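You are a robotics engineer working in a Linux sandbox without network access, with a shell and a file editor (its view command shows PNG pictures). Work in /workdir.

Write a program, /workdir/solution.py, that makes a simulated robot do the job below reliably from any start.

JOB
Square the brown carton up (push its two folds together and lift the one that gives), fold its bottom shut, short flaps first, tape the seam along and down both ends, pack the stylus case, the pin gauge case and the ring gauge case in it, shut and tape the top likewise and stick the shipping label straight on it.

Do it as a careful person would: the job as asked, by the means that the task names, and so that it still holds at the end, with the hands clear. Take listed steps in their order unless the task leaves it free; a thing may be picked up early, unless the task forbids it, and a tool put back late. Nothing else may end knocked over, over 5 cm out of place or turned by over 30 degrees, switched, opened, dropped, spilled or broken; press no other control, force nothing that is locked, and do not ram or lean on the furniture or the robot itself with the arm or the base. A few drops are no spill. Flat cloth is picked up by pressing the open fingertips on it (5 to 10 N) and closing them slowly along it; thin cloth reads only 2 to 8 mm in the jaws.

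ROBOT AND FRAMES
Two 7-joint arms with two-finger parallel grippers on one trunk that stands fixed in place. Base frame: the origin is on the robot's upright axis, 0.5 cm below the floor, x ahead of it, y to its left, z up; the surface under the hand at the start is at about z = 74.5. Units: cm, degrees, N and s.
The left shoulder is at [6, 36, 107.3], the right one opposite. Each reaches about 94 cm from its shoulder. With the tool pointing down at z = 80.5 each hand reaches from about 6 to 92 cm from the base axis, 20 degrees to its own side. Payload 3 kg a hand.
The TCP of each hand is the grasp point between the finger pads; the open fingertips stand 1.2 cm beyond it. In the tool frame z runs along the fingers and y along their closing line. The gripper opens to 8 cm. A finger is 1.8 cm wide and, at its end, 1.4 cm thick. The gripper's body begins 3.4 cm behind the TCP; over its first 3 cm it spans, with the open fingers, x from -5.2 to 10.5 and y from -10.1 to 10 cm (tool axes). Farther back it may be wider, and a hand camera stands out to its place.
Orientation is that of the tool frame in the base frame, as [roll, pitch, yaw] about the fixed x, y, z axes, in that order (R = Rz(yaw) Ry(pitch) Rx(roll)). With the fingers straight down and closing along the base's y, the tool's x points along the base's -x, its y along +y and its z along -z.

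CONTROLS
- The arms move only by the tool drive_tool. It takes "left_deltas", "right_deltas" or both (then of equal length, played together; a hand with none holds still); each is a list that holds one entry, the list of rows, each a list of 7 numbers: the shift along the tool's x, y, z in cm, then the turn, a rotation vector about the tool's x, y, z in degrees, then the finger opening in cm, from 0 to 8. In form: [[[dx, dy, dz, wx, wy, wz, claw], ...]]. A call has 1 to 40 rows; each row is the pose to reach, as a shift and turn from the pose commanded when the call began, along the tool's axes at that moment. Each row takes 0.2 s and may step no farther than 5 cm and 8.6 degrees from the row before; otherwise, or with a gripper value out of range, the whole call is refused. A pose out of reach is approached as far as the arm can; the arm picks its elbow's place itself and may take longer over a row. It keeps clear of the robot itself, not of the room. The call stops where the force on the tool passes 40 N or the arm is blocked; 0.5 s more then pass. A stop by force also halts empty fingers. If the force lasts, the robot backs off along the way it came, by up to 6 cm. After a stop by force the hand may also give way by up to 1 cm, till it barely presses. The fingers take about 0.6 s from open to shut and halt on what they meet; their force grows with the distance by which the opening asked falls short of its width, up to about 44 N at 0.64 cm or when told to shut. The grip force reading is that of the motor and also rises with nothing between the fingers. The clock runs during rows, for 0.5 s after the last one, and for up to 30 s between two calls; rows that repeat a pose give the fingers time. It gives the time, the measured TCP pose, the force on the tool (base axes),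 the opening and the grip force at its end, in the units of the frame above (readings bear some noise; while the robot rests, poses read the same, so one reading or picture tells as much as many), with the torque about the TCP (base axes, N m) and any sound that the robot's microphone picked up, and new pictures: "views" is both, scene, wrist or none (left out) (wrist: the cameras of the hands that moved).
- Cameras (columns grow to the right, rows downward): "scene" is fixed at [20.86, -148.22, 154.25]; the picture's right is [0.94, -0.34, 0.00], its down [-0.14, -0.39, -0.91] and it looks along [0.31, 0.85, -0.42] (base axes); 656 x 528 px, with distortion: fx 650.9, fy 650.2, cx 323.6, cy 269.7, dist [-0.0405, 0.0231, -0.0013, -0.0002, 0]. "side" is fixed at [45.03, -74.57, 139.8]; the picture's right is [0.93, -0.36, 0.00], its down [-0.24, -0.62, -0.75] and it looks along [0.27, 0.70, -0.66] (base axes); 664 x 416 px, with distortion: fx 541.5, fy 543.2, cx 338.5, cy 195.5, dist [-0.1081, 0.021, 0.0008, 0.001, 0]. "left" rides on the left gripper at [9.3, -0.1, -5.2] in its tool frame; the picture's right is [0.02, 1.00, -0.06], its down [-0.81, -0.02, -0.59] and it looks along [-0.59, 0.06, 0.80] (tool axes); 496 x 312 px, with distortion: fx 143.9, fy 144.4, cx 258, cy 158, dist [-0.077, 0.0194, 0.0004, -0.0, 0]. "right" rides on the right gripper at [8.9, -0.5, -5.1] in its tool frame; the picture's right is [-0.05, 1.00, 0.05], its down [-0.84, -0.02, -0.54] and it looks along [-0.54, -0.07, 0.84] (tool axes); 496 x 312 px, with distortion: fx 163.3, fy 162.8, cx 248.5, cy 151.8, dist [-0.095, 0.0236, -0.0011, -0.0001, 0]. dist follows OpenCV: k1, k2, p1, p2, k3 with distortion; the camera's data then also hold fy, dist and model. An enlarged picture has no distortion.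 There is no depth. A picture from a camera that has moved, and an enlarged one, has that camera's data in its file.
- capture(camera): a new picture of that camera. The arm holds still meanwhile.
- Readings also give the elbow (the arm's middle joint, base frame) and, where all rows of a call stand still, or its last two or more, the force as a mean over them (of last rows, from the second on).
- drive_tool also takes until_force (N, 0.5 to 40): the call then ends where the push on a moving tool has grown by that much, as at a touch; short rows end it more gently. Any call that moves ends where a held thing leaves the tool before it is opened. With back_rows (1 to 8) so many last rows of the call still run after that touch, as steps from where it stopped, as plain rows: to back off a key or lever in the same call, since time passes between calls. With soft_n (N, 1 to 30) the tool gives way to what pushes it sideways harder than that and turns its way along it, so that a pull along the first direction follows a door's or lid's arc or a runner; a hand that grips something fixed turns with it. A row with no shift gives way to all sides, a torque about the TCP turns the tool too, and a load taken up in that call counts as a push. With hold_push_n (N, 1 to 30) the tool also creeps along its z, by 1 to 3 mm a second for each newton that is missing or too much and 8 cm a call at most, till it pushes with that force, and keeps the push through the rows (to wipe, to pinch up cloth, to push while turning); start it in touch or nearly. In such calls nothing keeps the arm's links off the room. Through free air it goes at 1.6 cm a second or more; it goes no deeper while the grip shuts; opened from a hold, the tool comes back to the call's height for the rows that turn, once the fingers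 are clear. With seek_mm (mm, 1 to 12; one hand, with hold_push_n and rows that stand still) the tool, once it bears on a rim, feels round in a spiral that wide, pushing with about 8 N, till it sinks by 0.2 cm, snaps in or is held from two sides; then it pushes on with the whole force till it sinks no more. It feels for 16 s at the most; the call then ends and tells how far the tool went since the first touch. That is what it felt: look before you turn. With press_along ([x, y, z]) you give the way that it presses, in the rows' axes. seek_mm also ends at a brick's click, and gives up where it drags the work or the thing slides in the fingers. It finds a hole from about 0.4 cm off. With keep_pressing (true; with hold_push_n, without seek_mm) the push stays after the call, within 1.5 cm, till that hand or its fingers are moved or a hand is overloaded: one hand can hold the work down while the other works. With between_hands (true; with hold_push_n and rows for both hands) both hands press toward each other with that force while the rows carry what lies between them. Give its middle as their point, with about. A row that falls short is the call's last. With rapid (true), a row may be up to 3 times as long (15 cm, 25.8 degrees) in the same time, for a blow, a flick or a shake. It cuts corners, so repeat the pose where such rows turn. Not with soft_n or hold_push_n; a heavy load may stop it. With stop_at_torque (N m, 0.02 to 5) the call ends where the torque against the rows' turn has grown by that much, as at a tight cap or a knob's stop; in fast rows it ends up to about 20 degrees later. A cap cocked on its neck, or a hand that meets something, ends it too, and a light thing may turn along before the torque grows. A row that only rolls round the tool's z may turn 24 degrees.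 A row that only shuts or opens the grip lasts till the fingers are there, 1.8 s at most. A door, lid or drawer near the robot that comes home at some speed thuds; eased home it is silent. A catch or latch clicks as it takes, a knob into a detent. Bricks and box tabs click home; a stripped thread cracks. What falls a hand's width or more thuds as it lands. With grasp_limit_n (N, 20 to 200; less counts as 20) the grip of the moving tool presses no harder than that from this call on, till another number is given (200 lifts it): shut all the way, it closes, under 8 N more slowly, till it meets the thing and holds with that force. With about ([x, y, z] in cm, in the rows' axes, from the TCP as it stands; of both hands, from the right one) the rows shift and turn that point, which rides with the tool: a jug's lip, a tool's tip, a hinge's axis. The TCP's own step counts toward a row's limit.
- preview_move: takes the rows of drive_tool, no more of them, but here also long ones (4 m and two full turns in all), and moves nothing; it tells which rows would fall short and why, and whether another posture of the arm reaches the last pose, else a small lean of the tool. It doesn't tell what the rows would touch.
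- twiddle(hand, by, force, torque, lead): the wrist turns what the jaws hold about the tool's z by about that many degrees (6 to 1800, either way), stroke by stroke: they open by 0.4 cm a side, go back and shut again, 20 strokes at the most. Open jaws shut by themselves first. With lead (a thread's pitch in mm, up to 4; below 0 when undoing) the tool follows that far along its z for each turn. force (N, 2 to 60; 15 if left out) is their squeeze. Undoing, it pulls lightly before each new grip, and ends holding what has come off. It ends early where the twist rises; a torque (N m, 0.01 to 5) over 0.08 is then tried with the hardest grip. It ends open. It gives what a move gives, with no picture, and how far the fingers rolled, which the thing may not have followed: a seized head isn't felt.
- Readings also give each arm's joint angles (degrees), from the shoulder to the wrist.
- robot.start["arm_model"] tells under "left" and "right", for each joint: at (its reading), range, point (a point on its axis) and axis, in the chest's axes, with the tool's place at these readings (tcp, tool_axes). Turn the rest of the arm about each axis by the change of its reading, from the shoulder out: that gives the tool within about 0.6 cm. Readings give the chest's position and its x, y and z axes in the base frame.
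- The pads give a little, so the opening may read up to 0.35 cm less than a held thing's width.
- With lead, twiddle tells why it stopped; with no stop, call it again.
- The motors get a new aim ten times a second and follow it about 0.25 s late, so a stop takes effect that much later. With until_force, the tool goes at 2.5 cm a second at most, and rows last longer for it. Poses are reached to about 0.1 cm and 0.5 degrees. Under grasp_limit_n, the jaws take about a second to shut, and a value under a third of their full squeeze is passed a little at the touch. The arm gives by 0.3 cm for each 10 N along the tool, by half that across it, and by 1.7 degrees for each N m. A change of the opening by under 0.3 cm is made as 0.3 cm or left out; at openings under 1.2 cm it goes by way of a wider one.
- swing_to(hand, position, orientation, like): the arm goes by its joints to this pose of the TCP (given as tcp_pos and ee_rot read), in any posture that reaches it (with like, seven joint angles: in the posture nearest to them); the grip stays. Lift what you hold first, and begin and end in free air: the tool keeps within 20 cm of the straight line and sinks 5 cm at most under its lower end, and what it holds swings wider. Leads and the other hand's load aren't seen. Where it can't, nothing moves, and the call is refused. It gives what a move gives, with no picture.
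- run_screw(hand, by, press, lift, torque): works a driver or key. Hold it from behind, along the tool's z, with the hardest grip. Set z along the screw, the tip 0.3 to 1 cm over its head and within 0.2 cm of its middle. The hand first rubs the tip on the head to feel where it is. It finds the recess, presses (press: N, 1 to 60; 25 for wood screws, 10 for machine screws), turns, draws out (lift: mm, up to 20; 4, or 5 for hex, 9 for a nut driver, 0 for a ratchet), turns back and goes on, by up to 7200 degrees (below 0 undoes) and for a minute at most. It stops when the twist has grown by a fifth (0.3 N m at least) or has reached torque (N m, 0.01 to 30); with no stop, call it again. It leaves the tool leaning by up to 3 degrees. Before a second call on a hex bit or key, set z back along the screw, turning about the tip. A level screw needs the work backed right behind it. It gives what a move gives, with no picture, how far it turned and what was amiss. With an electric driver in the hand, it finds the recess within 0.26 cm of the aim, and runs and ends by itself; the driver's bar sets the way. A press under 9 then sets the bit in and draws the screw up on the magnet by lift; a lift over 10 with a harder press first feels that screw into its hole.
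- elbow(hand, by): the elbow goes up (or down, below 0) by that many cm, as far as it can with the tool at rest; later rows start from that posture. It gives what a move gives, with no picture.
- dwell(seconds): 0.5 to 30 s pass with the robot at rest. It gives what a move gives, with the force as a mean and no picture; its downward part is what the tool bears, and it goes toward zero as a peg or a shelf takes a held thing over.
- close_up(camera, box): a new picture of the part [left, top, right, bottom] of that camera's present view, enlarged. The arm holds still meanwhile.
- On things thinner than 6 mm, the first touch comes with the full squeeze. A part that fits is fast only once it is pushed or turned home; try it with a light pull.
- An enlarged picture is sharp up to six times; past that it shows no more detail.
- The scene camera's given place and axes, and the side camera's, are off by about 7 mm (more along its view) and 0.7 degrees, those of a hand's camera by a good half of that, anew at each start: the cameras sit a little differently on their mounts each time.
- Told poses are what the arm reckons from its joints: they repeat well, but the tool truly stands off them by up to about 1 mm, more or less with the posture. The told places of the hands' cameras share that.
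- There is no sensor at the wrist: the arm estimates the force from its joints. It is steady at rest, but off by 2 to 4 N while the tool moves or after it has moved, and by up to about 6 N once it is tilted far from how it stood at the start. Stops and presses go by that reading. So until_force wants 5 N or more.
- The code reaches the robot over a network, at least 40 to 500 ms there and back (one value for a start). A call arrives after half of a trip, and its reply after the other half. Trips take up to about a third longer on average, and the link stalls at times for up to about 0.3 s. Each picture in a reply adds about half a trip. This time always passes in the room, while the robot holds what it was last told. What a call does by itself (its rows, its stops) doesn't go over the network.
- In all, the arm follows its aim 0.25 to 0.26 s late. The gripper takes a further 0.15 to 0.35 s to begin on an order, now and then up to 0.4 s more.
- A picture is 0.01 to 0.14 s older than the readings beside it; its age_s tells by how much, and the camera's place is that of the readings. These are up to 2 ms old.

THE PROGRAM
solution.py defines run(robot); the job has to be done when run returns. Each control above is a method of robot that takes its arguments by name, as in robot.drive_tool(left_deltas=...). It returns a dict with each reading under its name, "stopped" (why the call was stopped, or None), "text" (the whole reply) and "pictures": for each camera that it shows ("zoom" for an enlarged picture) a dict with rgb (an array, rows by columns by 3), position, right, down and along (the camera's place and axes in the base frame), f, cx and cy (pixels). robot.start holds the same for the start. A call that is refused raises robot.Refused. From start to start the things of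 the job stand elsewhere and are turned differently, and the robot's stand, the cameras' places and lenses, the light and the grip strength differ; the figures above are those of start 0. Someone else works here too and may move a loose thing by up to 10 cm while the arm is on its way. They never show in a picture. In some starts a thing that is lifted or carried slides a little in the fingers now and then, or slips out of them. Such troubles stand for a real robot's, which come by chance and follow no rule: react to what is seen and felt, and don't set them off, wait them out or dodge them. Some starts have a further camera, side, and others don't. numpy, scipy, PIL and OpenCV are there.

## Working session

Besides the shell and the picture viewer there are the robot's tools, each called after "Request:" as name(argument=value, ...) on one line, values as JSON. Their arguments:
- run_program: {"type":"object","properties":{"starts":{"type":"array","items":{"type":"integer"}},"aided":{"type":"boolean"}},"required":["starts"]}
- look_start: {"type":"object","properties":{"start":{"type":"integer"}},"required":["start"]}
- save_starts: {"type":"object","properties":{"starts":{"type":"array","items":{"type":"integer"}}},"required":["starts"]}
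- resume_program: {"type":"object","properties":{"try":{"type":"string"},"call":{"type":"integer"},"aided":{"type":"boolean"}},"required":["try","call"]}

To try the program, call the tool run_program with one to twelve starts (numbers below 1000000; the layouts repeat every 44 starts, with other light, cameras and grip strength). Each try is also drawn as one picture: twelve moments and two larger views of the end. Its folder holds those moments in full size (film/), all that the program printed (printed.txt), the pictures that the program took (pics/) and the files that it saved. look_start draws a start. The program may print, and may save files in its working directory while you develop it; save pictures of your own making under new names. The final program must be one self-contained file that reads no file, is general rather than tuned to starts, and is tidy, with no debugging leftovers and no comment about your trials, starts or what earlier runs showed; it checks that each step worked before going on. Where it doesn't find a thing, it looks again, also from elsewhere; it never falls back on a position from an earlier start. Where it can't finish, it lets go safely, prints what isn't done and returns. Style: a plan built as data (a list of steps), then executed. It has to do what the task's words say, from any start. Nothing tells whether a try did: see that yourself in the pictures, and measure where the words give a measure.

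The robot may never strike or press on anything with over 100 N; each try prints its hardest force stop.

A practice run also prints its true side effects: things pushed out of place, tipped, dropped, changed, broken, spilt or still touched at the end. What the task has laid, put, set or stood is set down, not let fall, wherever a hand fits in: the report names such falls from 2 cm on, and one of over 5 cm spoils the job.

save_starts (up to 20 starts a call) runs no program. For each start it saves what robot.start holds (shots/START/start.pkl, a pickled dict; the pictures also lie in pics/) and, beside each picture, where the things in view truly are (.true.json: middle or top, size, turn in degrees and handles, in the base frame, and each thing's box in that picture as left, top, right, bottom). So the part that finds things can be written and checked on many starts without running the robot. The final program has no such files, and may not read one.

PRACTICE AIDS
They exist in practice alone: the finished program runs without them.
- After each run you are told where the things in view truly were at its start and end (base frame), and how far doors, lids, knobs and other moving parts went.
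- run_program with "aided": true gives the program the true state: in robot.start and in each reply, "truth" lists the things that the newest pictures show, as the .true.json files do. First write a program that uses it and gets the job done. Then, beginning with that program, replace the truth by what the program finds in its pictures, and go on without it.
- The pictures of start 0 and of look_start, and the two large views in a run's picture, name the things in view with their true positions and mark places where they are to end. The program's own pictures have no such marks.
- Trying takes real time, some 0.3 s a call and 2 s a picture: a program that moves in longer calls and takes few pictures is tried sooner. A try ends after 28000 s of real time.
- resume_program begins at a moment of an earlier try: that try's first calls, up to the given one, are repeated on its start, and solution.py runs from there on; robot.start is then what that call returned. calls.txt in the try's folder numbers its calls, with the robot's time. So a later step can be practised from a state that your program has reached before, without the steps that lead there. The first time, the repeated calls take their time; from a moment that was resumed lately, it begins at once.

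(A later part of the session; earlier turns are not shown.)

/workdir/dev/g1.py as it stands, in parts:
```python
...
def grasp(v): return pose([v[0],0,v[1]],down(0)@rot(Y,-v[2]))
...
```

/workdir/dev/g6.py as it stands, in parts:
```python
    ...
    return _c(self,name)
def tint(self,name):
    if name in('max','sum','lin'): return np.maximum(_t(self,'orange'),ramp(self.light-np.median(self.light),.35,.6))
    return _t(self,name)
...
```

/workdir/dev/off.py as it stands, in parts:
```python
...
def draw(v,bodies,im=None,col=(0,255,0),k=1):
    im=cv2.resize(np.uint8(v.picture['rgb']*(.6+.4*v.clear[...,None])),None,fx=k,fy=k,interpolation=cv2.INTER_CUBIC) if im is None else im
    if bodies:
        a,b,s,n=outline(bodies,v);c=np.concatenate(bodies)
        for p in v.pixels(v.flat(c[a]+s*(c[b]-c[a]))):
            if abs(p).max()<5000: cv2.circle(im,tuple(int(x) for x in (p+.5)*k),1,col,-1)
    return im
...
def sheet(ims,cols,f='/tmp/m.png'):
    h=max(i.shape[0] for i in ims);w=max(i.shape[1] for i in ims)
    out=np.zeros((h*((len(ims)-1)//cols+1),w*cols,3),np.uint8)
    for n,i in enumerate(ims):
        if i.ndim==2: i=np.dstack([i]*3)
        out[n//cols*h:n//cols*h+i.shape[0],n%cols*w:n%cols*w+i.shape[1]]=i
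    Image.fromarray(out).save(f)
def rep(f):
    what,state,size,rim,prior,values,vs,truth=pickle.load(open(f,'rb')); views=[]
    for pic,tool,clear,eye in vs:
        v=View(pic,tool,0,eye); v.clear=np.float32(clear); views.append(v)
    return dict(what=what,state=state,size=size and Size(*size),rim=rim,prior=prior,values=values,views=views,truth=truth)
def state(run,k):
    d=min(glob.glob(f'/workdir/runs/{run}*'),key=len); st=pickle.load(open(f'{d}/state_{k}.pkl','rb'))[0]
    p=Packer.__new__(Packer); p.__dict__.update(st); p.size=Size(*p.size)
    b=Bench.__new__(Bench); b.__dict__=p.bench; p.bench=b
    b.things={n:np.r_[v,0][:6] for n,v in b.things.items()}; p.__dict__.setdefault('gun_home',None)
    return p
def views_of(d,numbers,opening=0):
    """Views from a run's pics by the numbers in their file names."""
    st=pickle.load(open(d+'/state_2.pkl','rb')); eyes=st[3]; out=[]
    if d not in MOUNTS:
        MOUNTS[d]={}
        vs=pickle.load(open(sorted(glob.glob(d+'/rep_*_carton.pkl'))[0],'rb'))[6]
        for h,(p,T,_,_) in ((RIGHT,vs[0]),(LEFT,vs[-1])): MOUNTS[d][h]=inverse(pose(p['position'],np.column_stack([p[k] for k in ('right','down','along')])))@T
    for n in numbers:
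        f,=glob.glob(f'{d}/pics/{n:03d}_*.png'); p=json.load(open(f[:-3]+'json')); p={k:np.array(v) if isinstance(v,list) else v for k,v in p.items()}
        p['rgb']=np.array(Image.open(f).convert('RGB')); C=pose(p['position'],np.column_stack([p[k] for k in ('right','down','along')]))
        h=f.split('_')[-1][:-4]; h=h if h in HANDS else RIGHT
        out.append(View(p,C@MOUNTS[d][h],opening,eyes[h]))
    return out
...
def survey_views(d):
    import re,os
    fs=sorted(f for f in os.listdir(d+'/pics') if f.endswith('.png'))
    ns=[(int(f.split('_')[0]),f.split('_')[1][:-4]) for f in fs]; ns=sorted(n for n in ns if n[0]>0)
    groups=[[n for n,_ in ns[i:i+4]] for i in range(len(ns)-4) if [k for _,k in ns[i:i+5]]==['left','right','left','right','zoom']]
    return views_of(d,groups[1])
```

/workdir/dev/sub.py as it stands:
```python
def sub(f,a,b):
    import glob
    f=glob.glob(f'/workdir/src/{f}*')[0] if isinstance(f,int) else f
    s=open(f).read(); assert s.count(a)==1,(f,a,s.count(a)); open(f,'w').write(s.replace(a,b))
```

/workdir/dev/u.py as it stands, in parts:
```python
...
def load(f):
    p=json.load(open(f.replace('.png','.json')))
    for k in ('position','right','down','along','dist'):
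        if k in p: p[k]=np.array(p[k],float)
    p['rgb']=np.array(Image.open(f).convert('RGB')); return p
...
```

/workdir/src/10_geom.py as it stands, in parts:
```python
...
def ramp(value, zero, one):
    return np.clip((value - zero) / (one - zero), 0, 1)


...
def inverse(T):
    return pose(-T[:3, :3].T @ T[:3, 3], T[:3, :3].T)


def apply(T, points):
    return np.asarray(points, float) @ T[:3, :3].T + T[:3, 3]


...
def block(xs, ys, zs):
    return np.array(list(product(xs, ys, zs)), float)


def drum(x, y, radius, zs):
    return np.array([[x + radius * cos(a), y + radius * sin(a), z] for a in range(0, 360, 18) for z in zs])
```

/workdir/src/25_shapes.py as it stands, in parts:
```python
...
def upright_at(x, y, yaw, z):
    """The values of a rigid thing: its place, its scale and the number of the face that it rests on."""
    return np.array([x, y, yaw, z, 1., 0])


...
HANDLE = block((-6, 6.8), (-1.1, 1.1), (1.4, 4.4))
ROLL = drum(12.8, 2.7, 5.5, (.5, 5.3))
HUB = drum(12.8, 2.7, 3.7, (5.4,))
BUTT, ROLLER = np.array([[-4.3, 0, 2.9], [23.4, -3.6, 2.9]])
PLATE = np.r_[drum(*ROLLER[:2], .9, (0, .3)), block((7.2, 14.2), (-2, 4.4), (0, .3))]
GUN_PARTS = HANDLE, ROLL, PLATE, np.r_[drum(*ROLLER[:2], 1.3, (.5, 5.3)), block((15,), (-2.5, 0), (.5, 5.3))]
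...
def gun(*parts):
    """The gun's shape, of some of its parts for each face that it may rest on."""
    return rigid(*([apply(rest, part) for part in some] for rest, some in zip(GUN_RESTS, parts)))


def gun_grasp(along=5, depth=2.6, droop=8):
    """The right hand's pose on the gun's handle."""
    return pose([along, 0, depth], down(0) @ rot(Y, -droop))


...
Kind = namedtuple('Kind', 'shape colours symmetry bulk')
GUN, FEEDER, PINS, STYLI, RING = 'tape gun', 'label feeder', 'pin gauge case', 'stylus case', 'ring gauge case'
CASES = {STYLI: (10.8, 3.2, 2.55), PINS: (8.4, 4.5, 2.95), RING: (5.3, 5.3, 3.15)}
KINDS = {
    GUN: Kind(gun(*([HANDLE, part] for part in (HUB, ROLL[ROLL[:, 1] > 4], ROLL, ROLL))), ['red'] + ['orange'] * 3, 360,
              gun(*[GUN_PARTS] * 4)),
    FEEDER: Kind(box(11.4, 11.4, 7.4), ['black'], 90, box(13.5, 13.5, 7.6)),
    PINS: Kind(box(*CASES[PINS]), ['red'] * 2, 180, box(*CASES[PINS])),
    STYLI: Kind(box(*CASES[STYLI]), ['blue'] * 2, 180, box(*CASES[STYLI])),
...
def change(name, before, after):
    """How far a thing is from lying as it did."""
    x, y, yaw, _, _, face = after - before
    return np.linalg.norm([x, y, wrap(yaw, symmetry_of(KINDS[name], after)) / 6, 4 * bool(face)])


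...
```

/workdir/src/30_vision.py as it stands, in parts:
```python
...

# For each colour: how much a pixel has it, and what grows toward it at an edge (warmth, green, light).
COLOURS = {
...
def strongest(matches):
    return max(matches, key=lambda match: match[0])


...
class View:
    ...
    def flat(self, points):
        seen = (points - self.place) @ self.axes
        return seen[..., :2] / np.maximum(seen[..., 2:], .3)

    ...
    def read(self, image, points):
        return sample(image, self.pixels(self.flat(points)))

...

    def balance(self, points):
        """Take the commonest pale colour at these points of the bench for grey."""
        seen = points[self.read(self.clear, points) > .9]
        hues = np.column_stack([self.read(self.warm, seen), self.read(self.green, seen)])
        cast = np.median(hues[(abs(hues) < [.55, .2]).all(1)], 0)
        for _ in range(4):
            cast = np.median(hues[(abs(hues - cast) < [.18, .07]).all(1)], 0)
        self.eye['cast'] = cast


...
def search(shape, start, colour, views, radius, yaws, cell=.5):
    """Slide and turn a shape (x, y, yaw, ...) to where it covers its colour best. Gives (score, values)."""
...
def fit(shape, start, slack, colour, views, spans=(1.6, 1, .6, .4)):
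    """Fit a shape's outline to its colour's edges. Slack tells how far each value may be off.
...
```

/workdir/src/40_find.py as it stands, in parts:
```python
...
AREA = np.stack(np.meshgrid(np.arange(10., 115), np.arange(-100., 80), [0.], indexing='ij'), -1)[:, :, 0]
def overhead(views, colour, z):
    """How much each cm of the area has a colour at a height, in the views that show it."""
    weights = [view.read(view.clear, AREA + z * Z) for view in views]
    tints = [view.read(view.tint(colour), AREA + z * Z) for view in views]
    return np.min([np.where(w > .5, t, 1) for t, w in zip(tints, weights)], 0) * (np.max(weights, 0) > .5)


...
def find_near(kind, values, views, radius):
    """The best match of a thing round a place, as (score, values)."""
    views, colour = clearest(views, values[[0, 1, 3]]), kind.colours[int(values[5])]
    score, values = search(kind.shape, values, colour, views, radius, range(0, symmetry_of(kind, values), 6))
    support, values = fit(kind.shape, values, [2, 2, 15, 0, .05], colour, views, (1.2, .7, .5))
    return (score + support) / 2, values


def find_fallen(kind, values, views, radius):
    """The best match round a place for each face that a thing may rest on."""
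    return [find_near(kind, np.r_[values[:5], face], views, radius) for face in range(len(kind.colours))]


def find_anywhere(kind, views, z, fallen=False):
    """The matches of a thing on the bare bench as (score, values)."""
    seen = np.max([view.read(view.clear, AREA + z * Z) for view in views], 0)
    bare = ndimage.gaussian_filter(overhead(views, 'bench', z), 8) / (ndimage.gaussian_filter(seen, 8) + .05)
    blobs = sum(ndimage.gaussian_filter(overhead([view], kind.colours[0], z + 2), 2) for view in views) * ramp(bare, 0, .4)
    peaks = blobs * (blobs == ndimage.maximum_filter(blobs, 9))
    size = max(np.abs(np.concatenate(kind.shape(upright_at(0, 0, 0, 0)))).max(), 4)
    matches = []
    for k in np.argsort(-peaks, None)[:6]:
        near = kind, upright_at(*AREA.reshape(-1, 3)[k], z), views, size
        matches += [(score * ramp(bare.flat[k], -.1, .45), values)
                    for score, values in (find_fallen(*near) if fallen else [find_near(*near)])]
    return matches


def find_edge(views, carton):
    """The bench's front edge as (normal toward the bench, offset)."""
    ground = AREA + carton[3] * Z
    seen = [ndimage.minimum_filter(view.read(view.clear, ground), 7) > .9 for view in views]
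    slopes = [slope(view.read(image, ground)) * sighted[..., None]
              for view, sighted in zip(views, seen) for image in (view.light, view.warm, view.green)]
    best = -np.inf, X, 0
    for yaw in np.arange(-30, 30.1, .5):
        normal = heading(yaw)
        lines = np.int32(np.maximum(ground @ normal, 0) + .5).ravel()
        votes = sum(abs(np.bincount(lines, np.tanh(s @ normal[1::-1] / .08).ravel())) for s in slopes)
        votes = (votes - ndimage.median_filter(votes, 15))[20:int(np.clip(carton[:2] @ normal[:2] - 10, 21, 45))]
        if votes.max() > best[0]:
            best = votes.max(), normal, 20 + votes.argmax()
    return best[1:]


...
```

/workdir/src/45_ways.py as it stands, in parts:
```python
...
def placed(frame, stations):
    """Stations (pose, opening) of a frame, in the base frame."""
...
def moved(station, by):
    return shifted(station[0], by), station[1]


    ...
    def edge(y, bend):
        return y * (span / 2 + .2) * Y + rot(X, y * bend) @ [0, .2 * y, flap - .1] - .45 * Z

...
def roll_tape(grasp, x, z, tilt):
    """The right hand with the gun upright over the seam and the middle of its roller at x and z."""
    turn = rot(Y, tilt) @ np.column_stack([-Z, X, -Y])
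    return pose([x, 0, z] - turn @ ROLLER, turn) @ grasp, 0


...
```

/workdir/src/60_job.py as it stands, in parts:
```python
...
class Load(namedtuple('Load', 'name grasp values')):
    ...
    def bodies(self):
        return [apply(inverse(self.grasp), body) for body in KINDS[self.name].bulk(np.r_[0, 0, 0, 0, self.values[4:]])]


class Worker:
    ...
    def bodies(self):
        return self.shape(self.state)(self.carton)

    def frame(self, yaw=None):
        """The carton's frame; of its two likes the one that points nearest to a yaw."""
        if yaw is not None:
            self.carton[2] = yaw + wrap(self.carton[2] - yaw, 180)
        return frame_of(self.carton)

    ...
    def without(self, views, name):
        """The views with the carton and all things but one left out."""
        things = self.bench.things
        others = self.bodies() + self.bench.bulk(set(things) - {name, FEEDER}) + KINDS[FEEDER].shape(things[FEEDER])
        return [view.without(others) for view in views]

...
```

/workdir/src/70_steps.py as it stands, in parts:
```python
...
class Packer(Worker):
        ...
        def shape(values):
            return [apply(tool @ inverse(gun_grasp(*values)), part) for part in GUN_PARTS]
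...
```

```bash
cd /workdir && sed -n 58,108p src/50_bench.py; grep -n "^def \|^class " src/10_geom.py | cut -d: -f2 | tr '\n' ' '; grep -n "def eyeing" -A8 src/*.py | cut -d- -f3-; grep -n "def spread" -A4 src/10_geom.py; cat dev/x_gun.py; cat xp.sh
```

```text
    def trouble(self, points, room):
        """What it costs to sweep each set of points: fixtures must stay clear, cases in the room have to be set aside."""
        return (40 * self.crowding(self.fixtures(), points) ** 3
                + sum(4 * self.crowding(self.bulk([name]), room, (2, 2, 2, 4)) for name in self.cases()))

    def in_the_way(self, points):
        return [name for name in self.cases() if self.crowding(self.bulk([name]), points, (2,))]

    def spot(self, needs, present, symmetry):
        """The best (x, y, yaw) for a stage of the work, and the points that the stage sweeps there."""
        spots = needs.spots.copy()
        frames = np.array([level(x, y, self.z, yaw) for x, y, yaw in spots])
        costs = (((spots[:, 2] - spots[:, 2].mean()) / 25) ** 2 + ((spots[:, 1] + 10) / 20) ** 2
                 + 4 * self.overhang(spread(frames, needs.footing)))
        spots[:, 2] = present[2] + wrap(spots[:, 2] - present[2], symmetry)
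        effort = np.linalg.norm((spots - present) / [1, 1, 5], axis=1)
        spots[effort < 1.6] = present
        costs += .08 * effort + (effort >= 1.6)
        for hand, stations in needs.stations.items():
            costs += strain(hand, frames[:, None] @ np.array([T for T, _ in stations]), *needs.reach) ** 2 / 2
        points = lowest(np.r_[needs.swept, sweep(needs.stations[LEFT] + needs.stations[RIGHT])])
        few, room = np.argsort(costs)[:1500], np.r_[points, needs.room]
        costs = costs[few] + self.trouble(spread(frames[few], points), spread(frames[few], room))
        x, y, yaw = best = spots[few[costs.argmin()]]
        self.cost = costs.min()  # dev
        return best, apply(level(x, y, self.z, yaw), room)

    def route(self, start, goal, footing):
        """Frames that slide a footing from one (x, y, yaw) to another, if need be turning it on a third spot."""
        def steps(*stops):
            return np.concatenate([np.linspace(a, b, 9)[1:] for a, b in zip(stops, stops[1:])])
        routes = [steps(*np.linspace(start, goal, 4))]
        for via in (start + goal)[:2] / 2 + block(range(-15, 16, 3), range(-18, 19, 3), (0,))[:, :2]:
            routes.append(steps(start, np.r_[via, start[2]], np.r_[via, goal[2]], goal))
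        routes = np.array(routes)
        frames = np.array([[level(x, y, self.z, yaw) for x, y, yaw in route] for route in routes])
        points = spread(frames[:, 1:], footing).reshape(len(routes), -1, 3)
        costs = (.1 * np.linalg.norm(np.diff(routes[..., :2], axis=1), axis=2).sum(1) + self.trouble(points, points)
                 + 40 * (self.heights(self.fixtures(), 0)[cells(points)] > self.z).sum(1) ** .5
                 + 4 * self.overhang(frames[..., :3, 3] - 9 * self.edge[0]))
        return list(frames[costs.argmin()]), points[costs.argmin()]

    def free_places(self, swept, bodies):
        """Places for a case on bare bench or mat, clear of swept points and bodies, each with its room."""
        taken = self.clutter | (self.heights(self.fixtures() + bodies, 2) > 0) | (AREA @ self.edge[0] < self.edge[1])
        low = np.zeros_like(taken)
        low[cells(swept[swept[:, 2] < self.z + 7])] = True
        room, distance = ndimage.distance_transform_edt(~taken), ndimage.distance_transform_edt(~low)
        free = ((room >= 7) & (distance >= 10))[::2, ::2]
        return AREA[::2, ::2][free] + self.z * Z, (np.minimum(room, 10) + np.minimum(distance, 24) / 3)[::2, ::2][free]
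class Failed(Exception) class Jolt(Failed) class FalseAlarm(Jolt) class OutOfReach(Failed) def sin(degrees) def cos(degrees) def wrap(degrees, period=360) def ramp(value, zero, one) def unit(v) def heading(yaw) def bearing(v) def rot(axis, degrees) def pose(place, turn=np.eye(3)) def level(x, y, z, yaw) def inverse(T) def apply(T, points) def spread(frames, points) def axes(z, x) def down(yaw) def leaning(toward, lean) def shifted(T, by) def apart(A, B) def blend(A, B, share) def block(xs, ys, zs) def drum(x, y, radius, zs) src/45_ways.py:24:def eyeing(target, yaw, slant, distance):
    """The pose whose camera looks at a target along a yaw, slanted out of the vertical."""
    turn = rot(Z, yaw) @ rot(Y, 34 - slant) @ down(0)
    return pose(target - distance * (heading(yaw) * sin(slant) - Z * cos(slant)) - turn @ [9, 0, -5], turn)


def stop_fold(size, squeeze, corner=0):
    """The left fingers as a stop for the lower fold. The carton only buckles open if they meet its very middle."""
    height, lean = (np.interp(corner, (12, 60, 76), run) for run in ((.5, .9, 2.2), (10, 20, 27)))
93:def spread(frames, points):
94-    """The points in each of many frames."""
95-    return points @ np.swapaxes(frames[..., :3, :3], -1, -2) + frames[..., None, :3, 3]
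96-
97-
def dropper(kind):
    done = []
    def fn(p):
        rig = p.rig
        p.take(GUN)
        if not done:
            done.append(1)
            if kind >= 1: rig.shift(RIGHT, 6 * (Z - X), 10)
            if kind >= 2:
                way = p.way_to(RIGHT, placed(level(60, -9, p.bench.z, 10), show_gun(p.size, gun_grasp())))
                rig.move({RIGHT: way[:kind]}, 14, 30)
            try: rig.move({RIGHT: [(shifted(rig.aim[RIGHT], 3 * (Z - X)), 4)] * 2 + [(shifted(rig.aim[RIGHT], 3 * (Z - X)), 0)] * 3}, 6)
            except Failed: pass
            raise Failed('dropped on purpose')
        p.set_down(RIGHT, p.gun_home)
    return fn
PLAN = PLAN[:2] + [wrapped(30 + k, Step(f'drop {kind}', dropper(kind))) for k, kind in enumerate((1, 1, 2, 3))]
#!/bin/bash
# xp.sh [build args] <<E : dev build with an appended experiment that may redefine run / PLAN
/workdir/build.py "$@"; cat >> /workdir/solution.py; python3 -m py_compile /workdir/solution.py
```

```bash
cd /workdir && rm -rf /tmp/src_120 && cp -r src /tmp/src_120 && cat > /tmp/e.py <<'E'
exec(open('dev/sub.py').read())
import re
def between(n,a,b,new):
    f,=__import__('glob').glob(f'/workdir/src/{n}_*'); s=open(f).read(); i=s.index(a); j=s.index(b,i); open(f,'w').write(s[:i]+new+s[j:])
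between(30,"# For each colour:","GAMMA =",'''# For each colour: how much a pixel has it, and what grows toward it at an edge.
COLOURS = {
    'card': lambda warm, green, light: (ramp(warm, .3, .5) * ramp(green, -.25, -.15), warm),
    'brown': lambda warm, green, light: (ramp(warm - 2 * green, .25, .5) * ramp(green, -.3, -.2), warm - 2.5 * green - .8 * light),
    'red': lambda warm, green, light: (ramp(green, -.1, -.22), -2.5 * green),
    'blue': lambda warm, green, light: (ramp(warm, -.2, -.4) * ramp(green, .25, .15), -1.2 * warm - .6 * light),
    'black': lambda warm, green, light: (ramp(light, -.8, -1.2) * ramp(abs(warm + .1), .6, .4), -.8 * light),
    'white': lambda warm, green, light: (ramp(light, -.9, -.5) * ramp(warm, .4, .25), .8 * light - warm),
    'bench': lambda warm, green, light: (ramp(abs(warm + .05), .25, .17) * ramp(abs(green), .1, .05) * ramp(light, -1.3, -1), None),
    'orange or shiny': lambda warm, green, light: (ramp(glow := np.maximum(warm - green, light - np.median(light)), .4, .7), glow),
}
''')
between(30,"    def tint(self","    def balance",'''    def hues(self):
        warm, green = self.eye['cast']
        return self.warm - warm, self.green - green, self.light - np.percentile(self.light[::4, ::4], 97)

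    def tint(self, name):
        return COLOURS[name](*self.hues())[0]

    def contrast(self, name):
        return COLOURS[name](*self.hues())[1]

''')
sub(25,"PLATE = np.r_[drum(*ROLLER[:2], .9, (0, .3)), block((7.2, 14.2), (-2, 4.4), (0, .3))]",
"PLATE = np.array([[x, y, z] for x, y in ((5.3, -1.7), (23.2, -4.3), (23.7, -3.4), (15.8, 3.6), (5.3, 3.7)) for z in (0, .3)])")
sub(25,"""Kind(gun(*([HANDLE, part] for part in (HUB, ROLL[ROLL[:, 1] > 4], ROLL, ROLL))), ['red'] + ['orange'] * 3, 360,
              gun(*[GUN_PARTS] * 4)),""","""Kind(gun([HANDLE, HUB], *[GUN_PARTS] * 3), ['red'] + ['orange or shiny'] * 3, 360, gun(*[GUN_PARTS] * 4)),""")
between(40,"def find_anywhere","def find_edge",'''def find_anywhere(kind, views, carton, fallen=False):
    """The matches of a thing on the bare bench round the carton, as (score, values)."""
    z = carton[3]
    seen = np.max([view.read(view.clear, AREA + z * Z) for view in views], 0)
    bare = ndimage.gaussian_filter(overhead(views, 'bench', z), 8) / (ndimage.gaussian_filter(seen, 8) + .05)
    near = ramp(np.linalg.norm(AREA[..., :2] - carton[:2], axis=2), 75 + 25 * fallen, 50)
    blobs = sum(ndimage.gaussian_filter(overhead([view], kind.colours[0], z + 2), 2) for view in views) * ramp(bare, 0, .4) * near
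    peaks = blobs * (blobs == ndimage.maximum_filter(blobs, 9))
    size = max(np.abs(np.concatenate(kind.shape(upright_at(0, 0, 0, 0)))).max(), 4)
    matches = []
    for k in np.argsort(-peaks, None)[:int(np.clip(60 / size, 4, 10))]:
        around = kind, upright_at(*AREA.reshape(-1, 3)[k], z), views, size
        matches += [(score * ramp(bare.flat[k], -.1, .45) * near.flat[k], values)
                    for score, values in (find_fallen(*around) if fallen else [find_near(*around)])]
    return matches


''')
E
python3 /tmp/e.py; cat >> dev/sub.py <<'E'
def between(n,a,b,new):
    f,=__import__('glob').glob(f'/workdir/src/{n}_*'); s=open(f).read(); i=s.index(a); j=s.index(b,i); open(f,'w').write(s[:i]+new+s[j:])
E
cat > dev/s3.py <<'E'
exec(open('/workdir/dev/off.py').read())
import re
def truth(s):
    T={}
    for f in glob.glob(f'/workdir/shots/{s%44}/**/*.true.json',recursive=True):
        j=json.load(open(f)); T.update({t['name']:t for t in (j if isinstance(j,list) else j['things'])})
    return T
for d in [d for r in sys.argv[1:] for d in sorted(glob.glob(f'/workdir/runs/{r}*'))]:
    s=int(re.search(r'start(\d+)',d)[1]); p=state(d.split('/')[-1],2); T=truth(s)
    views=[v.without(p.bodies()) for v in survey_views(d)]; out=[]
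    for n,k in KINDS.items():
        t=np.array(T[n]['centre'][:2]) if n in CASES else p.bench.things[n][:2]
        m=sorted(find_anywhere(k,views,p.carton),key=lambda m:-m[0]); e=[np.linalg.norm(v[:2]-t) for _,v in m]
        i=next((i for i in range(len(m)) if e[i]<4),None); f=max([a for (a,_),x in zip(m,e) if x>=4],default=0)
        out.append(f'{n[:3]} '+(f'#{i} {m[i][0]:.2f} e{e[i]:.1f}' if i is not None else 'MISSING')+f' /{f:.2f}')
        views=[v.without((k.shape if n==FEEDER else k.bulk)(m[i or 0][1])) for v in views]
    print(d[14:],' | '.join(out))
E
python3 dev/s3.py 120 > /tmp/a.txt & python3 dev/s3.py 117; wait; cat /tmp/a.txt
```

```text
117_start1 tap #0 0.57 e0.0 /0.17 | lab #0 0.46 e0.6 /0.33 | pin #0 0.59 e0.2 /0.06 | sty #0 0.44 e0.8 /0.21 | rin #0 0.63 e0.2 /0.30
117_start10 tap #0 0.58 e0.0 /0.16 | lab #0 0.45 e0.8 /0.22 | pin #0 0.59 e0.2 /0.13 | sty #0 0.35 e0.7 /0.10 | rin #0 0.53 e0.1 /0.41
117_start11 tap #0 0.60 e0.0 /0.21 | lab #0 0.40 e0.6 /0.25 | pin #0 0.49 e0.7 /0.13 | sty #0 0.44 e0.2 /0.11 | rin #0 0.58 e0.2 /0.34
117_start12 tap #0 0.62 e0.0 /0.19 | lab #0 0.42 e0.2 /0.31 | pin #0 0.63 e0.7 /0.04 | sty #0 0.39 e0.8 /0.29 | rin #0 0.61 e0.2 /0.37
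117_start3 tap #0 0.62 e0.0 /0.15 | lab #0 0.56 e0.0 /0.27 | pin #0 0.43 e0.9 /0.04 | sty #0 0.28 e0.9 /0.10 | rin #0 0.54 e0.3 /0.36
117_start4 tap #0 0.57 e0.0 /0.16 | lab #0 0.48 e0.0 /0.23 | pin #0 0.58 e0.4 /0.06 | sty #0 0.45 e0.5 /0.23 | rin #0 0.60 e0.1 /0.32
117_start5 tap #0 0.64 e0.0 /0.17 | lab #0 0.44 e0.4 /0.28 | pin #0 0.62 e0.2 /0.04 | sty #0 0.52 e0.2 /0.24 | rin #0 0.62 e0.4 /0.32
117_start6 tap #0 0.54 e0.0 /0.13 | lab #0 0.41 e0.4 /0.22 | pin #0 0.61 e0.2 /0.10 | sty #0 0.40 e0.2 /0.10 | rin #0 0.59 e0.2 /0.35
117_start8 tap #0 0.53 e0.0 /0.19 | lab #0 0.35 e1.0 /0.17 | pin #0 0.57 e0.8 /0.06 | sty #0 0.40 e0.5 /0.19 | rin #0 0.59 e0.3 /0.19
117_start9 tap #0 0.50 e0.0 /0.15 | lab #0 0.46 e0.0 /0.20 | pin #0 0.55 e0.7 /0.07 | sty #0 0.34 e0.9 /0.19 | rin #0 0.68 e0.3 /0.35
120_start13 tap #0 0.62 e0.4 /0.20 | lab #0 0.49 e0.7 /0.27 | pin #0 0.62 e0.6 /0.05 | sty #0 0.46 e0.7 /0.09 | rin #0 0.64 e0.3 /0.34
120_start14 tap #0 0.53 e0.8 /0.23 | lab #0 0.50 e0.3 /0.20 | pin #0 0.63 e0.6 /0.07 | sty #0 0.35 e0.3 /0.09 | rin #0 0.64 e0.3 /0.32
120_start15 tap #0 0.49 e0.5 /0.16 | lab #0 0.52 e0.8 /0.21 | pin #0 0.48 e0.5 /0.07 | sty #0 0.39 e0.2 /0.06 | rin #0 0.41 e0.3 /0.32
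120_start16 tap #0 0.60 e0.6 /0.24 | lab #0 0.47 e0.5 /0.21 | pin #0 0.63 e0.2 /0.11 | sty #0 0.56 e0.6 /0.11 | rin #0 0.62 e0.4 /0.24
120_start17 tap #0 0.55 e0.5 /0.28 | lab #0 0.45 e0.3 /0.22 | pin #0 0.48 e0.8 /0.08 | sty #0 0.40 e0.4 /0.28 | rin #0 0.64 e0.4 /0.35
120_start18 tap #0 0.61 e0.4 /0.18 | lab #0 0.37 e0.1 /0.30 | pin #0 0.56 e0.3 /0.05 | sty #0 0.46 e0.4 /0.09 | rin #0 0.47 e0.1 /0.38
120_start19 tap #0 0.58 e0.4 /0.18 | lab #0 0.45 e0.6 /0.26 | pin #0 0.54 e0.1 /0.04 | sty #0 0.39 e0.1 /0.12 | rin #0 0.59 e0.1 /0.36
120_start20 tap #0 0.50 e0.1 /0.15 | lab #0 0.45 e0.2 /0.24 | pin #0 0.65 e0.1 /0.07 | sty #0 0.22 e2.2 /0.09 | rin #0 0.70 e0.1 /0.22
120_start22 tap #0 0.62 e0.3 /0.14 | lab #0 0.53 e0.1 /0.27 | pin #0 0.61 e0.6 /0.15 | sty #0 0.47 e0.6 /0.12 | rin #0 0.60 e0.1 /0.33
120_start24 tap #0 0.54 e0.5 /0.16 | lab #0 0.54 e0.5 /0.26 | pin #0 0.59 e0.4 /0.12 | sty #0 0.41 e0.6 /0.24 | rin #0 0.68 e0.3 /0.39
```

```bash
cd /workdir && cat > dev/s4.py <<'E'
exec(open('/workdir/dev/off.py').read())
rng=np.random.default_rng(0); R={}
for f in sorted(glob.glob('runs/120*/rep_*.pkl')):
    if int(f.split('rep_')[1].split('_')[0])>330 or f.endswith('carton.pkl') or ('t17' in f or 't20' in f) and int(f.split('rep_')[1].split('_')[0])>60: continue
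    r=rep(f); n=r['what']
    if n not in KINDS: continue
    k=KINDS[n]; val=r['values']; col=k.colours[int(val[5])]; vs=r['views']
    s0,_=fit(k.shape,val,[1,1,10,0,.05],col,vs,(.4,.3))
    t=time.time(); st=val+[*rng.normal(0,1,2),rng.normal(0,4),0,0,0]
    sc,x=search(k.shape,st,col,vs,3,range(-12,13,4)); s1,x=fit(k.shape,x,[1,1,10,0,.05],col,vs,(1,.6,.4,.3))
    R.setdefault((n,s0>.56),[]).append((s0,s1,sc,change(n,val,x),time.time()-t))
    if s0>.56 and change(n,val,x)>.5 or s0<=.56 and s1>.6: print(f[5:],f'{s0:.2f} {s1:.2f} {sc:.2f}',x-val)
for k,v in sorted(R.items()): v=np.array(v); print(k,len(v),v.min(0),v.mean(0),v.max(0))
E
cat > dev/s5.py <<'E'
exec(open('/workdir/dev/off.py').read())
import re
OLD=np.r_[drum(*ROLLER[:2], .9, (0, .3)), block((7.2, 14.2), (-2, 4.4), (0, .3))]
ims=[]
for f in sorted(glob.glob('runs/120*/rep_*grasp.pkl')):
    r=rep(f); d=f.split('/')[1]; p=state(d,2); p.carton=r['prior'].copy()
    tool=placed(p.frame(15),moved(roll_tape(gun_grasp(),0,p.size.tube+3,0),-12*Y))[0]; out=[]
    for parts in ((HANDLE,ROLL,OLD,GUN_PARTS[3]),GUN_PARTS):
        shape=lambda v:[apply(tool@inverse(gun_grasp(*v)),q) for q in parts]
        s,v=strongest(fit(shape,(a,2.6,dr),(2,.6,8),'black',r['views'],(2,1.4,1,.6,.4)) for a,dr in product((5,3),(2,8,13,18)))
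        out+=[f'{s:.2f}',v,apply(inverse(gun_grasp(*v)),ROLLER)]; ims.append(draw(r['views'][0],shape(v),k=.8))
    print(d,r['values'],*out[:2],*out[3:5],out[5]-out[2])
sheet(ims[:8],4)
E
python3 dev/s4.py > /tmp/a.txt & python3 dev/s5.py; wait; cat /tmp/a.txt
```

```text
120_start13 [ 5.11  2.57 17.05] 0.59 [ 5.    2.67 17.08] 0.64 [ 4.95  2.67 17.09] [-0.05  0.    0.02]
120_start13 [ 5.06  2.51 16.6 ] 0.63 [ 5.05  2.51 16.83] 0.64 [ 4.64  2.47 16.42] [-0.44  0.   -0.04]
120_start14 [5.12 2.61 7.85] 0.65 [5.39 2.75 8.17] 0.63 [5.32 2.78 8.98] [-0.03  0.    0.29]
120_start14 [5.28 2.52 7.92] 0.69 [5.3  2.63 8.32] 0.70 [5.51 2.71 8.94] [0.25 0.   0.25]
120_start15 [5.43 2.47 8.66] 0.61 [5.1  2.48 8.01] 0.66 [4.7  2.44 7.68] [-0.42  0.   -0.09]
120_start16 [ 4.81  2.58 16.21] 0.71 [ 4.85  2.48 16.53] 0.76 [ 4.77  2.48 16.9 ] [-0.04  0.    0.14]
120_start16 [ 4.96  2.66 16.93] 0.70 [ 4.96  2.69 16.88] 0.68 [ 4.78  2.73 17.35] [-0.11  0.    0.24]
120_start17 [ 5.19  2.68 17.18] 0.64 [ 5.06  2.6  16.73] 0.69 [ 4.91  2.6  16.55] [-0.17  0.   -0.02]
120_start18 [5.05 2.5  8.38] 0.59 [5.51 2.58 9.62] 0.66 [5.38 2.64 9.14] [-0.14  0.   -0.07]
120_start19 [5.16 2.47 8.68] 0.59 [4.94 2.24 8.5 ] 0.67 [5.19 2.28 9.65] [0.31 0.   0.37]
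120_start20 [5.02 2.19 8.88] 0.61 [4.93 2.33 8.71] 0.59 [4.65 2.38 7.76] [-0.31  0.   -0.22]
120_start22 [5.16 2.58 8.36] 0.70 [5.16 2.51 8.05] 0.65 [5.25 2.53 8.41] [0.11 0.   0.12]
120_start22 [5.31 2.46 8.96] 0.59 [5.32 2.39 9.15] 0.65 [5.08 2.33 8.57] [-0.28  0.   -0.2 ]
120_start24 [5.31 2.67 8.02] 0.62 [5.03 2.95 7.54] 0.69 [4.86 2.89 8.21] [-0.15  0.    0.18]
120_start24 [5.03 2.41 8.41] 0.68 [5.01 2.52 8.8 ] 0.71 [4.64 2.51 8.63] [-0.37  0.   -0.01]
120_start13/rep_030_tape.pkl 0.41 0.84 0.71 [ 0.27 -0.09 -4.41  0.    0.05  0.  ]
120_start13/rep_079_ring.pkl 0.71 0.54 0.19 [-1.74  3.86  5.17  0.   -0.    0.  ]
120_start13/rep_280_ring.pkl 0.70 0.64 0.35 [-0.45 -0.51 -0.02  0.   -0.    0.  ]
120_start13/rep_301_stylus.pkl 0.35 1.00 0.45 [ 2.77 -1.04  0.23  0.   -0.03  0.  ]
120_start13/rep_303_pin.pkl 0.84 0.83 0.62 [ 0.51  0.51 -0.04  0.   -0.03  0.  ]
120_start14/rep_272_ring.pkl 0.56 0.56 0.26 [-0.52 -0.89 -0.75  0.    0.01  0.  ]
120_start14/rep_296_ring.pkl 0.76 0.78 0.38 [ 0.38  0.64 -0.34  0.   -0.    0.  ]
120_start15/rep_032_label.pkl 0.52 0.75 0.55 [ 0.18  0.28 -0.62  0.    0.04  0.  ]
120_start15/rep_055_stylus.pkl 0.59 0.88 0.38 [ 2.33 -1.66  0.56  0.   -0.01  0.  ]
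120_start15/rep_317_tape.pkl 0.48 0.88 0.52 [-0.04  0.7  -3.67  0.    0.02  0.  ]
120_start16/rep_030_tape.pkl 0.89 0.89 0.82 [ 0.09 -0.19 -3.1   0.    0.01  0.  ]
120_start16/rep_290_ring.pkl 0.70 0.76 0.29 [ 0.21  0.14  5.78  0.   -0.01  0.  ]
120_start16/rep_310_stylus.pkl 0.69 0.79 0.48 [ 0.08 -0.09  4.05  0.    0.    0.  ]
120_start16/rep_313_pin.pkl 0.82 0.81 0.59 [ 0.52  0.57 -0.12  0.   -0.    0.  ]
120_start16/rep_316_ring.pkl 0.63 0.39 0.29 [-0.93  0.79 -1.32  0.   -0.    0.  ]
120_start16/rep_317_ring.pkl 0.75 0.71 0.31 [ 0.88  1.02 -1.26  0.   -0.01  0.  ]
120_start18/rep_030_tape.pkl 0.53 0.80 0.78 [ 0.25 -0.14 -5.31  0.    0.02  0.  ]
120_start18/rep_285_tape.pkl 0.37 0.82 0.60 [-0.76 -0.61 -3.67  0.    0.01  0.  ]
120_start18/rep_304_tape.pkl 0.38 0.82 0.55 [-0.75 -0.55 -3.88  0.    0.    0.  ]
120_start18/rep_321_tape.pkl 0.30 0.83 0.52 [-0.67 -0.66 -4.26  0.   -0.01  0.  ]
120_start20/rep_036_label.pkl 0.16 0.62 0.13 [-0.35  5.77 -0.45  0.    0.02  0.  ]
120_start20/rep_044_stylus.pkl 0.35 0.85 0.65 [-1.93  0.27 -2.51  0.   -0.    0.  ]
120_start22/rep_038_stylus.pkl 0.91 0.94 0.45 [ 0.81 -0.7   0.12  0.    0.    0.  ]
120_start22/rep_277_stylus.pkl 0.93 0.77 0.41 [ 2.04 -0.36  0.23  0.   -0.02  0.  ]
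120_start22/rep_314_ring.pkl 0.61 0.71 0.38 [ 0.71  0.56 -1.13  0.   -0.01  0.  ]
120_start24/rep_052_stylus.pkl 0.36 0.61 0.46 [ 1.81 -1.99 -0.02  0.    0.    0.  ]
120_start24/rep_328_stylus.pkl 0.42 0.90 0.50 [ 1.91 -1.95 -0.05  0.    0.01  0.  ]
('label feeder', np.False_) 23 [0.   0.   0.   0.17 0.03] [0.26 0.29 0.21 2.22 0.04] [0.53 0.75 0.55 5.78 0.05]
('label feeder', np.True_) 9 [0.66 0.66 0.54 0.   0.04] [0.75 0.75 0.61 0.07 0.04] [0.82 0.83 0.66 0.35 0.05]
('pin gauge case', np.False_) 1 [0.54 0.59 0.49 3.03 0.03] [0.54 0.59 0.49 3.03 0.03] [0.54 0.59 0.49 3.03 0.03]
('pin gauge case', np.True_) 32 [0.64 0.64 0.49 0.   0.01] [0.93 0.93 0.65 0.07 0.02] [1.   1.   0.76 0.77 0.03]
('ring gauge case', np.False_) 11 [0.26 0.25 0.26 0.04 0.01] [0.37 0.36 0.35 0.56 0.02] [0.54 0.49 0.47 1.51 0.03]
('ring gauge case', np.True_) 37 [0.56 0.39 0.19 0.   0.01] [0.88 0.87 0.48 0.34 0.02] [1.   1.   0.77 4.32 0.03]
('stylus case', np.False_) 42 [0.19 0.2  0.09 0.03 0.01] [0.38 0.43 0.32 1.14 0.03] [0.54 1.   0.65 3.58 0.04]
('stylus case', np.True_) 39 [0.59 0.61 0.32 0.   0.01] [0.85 0.87 0.5  0.24 0.02] [1.   1.   0.66 2.86 0.03]
('tape gun', np.False_) 28 [0.05 0.07 0.1  0.53 0.03] [0.22 0.37 0.31 2.21 0.06] [0.53 0.88 0.78 6.67 0.09]
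('tape gun', np.True_) 21 [0.68 0.69 0.53 0.01 0.02] [0.84 0.84 0.71 0.06 0.03] [0.98 0.98 0.82 0.56 0.05]
```

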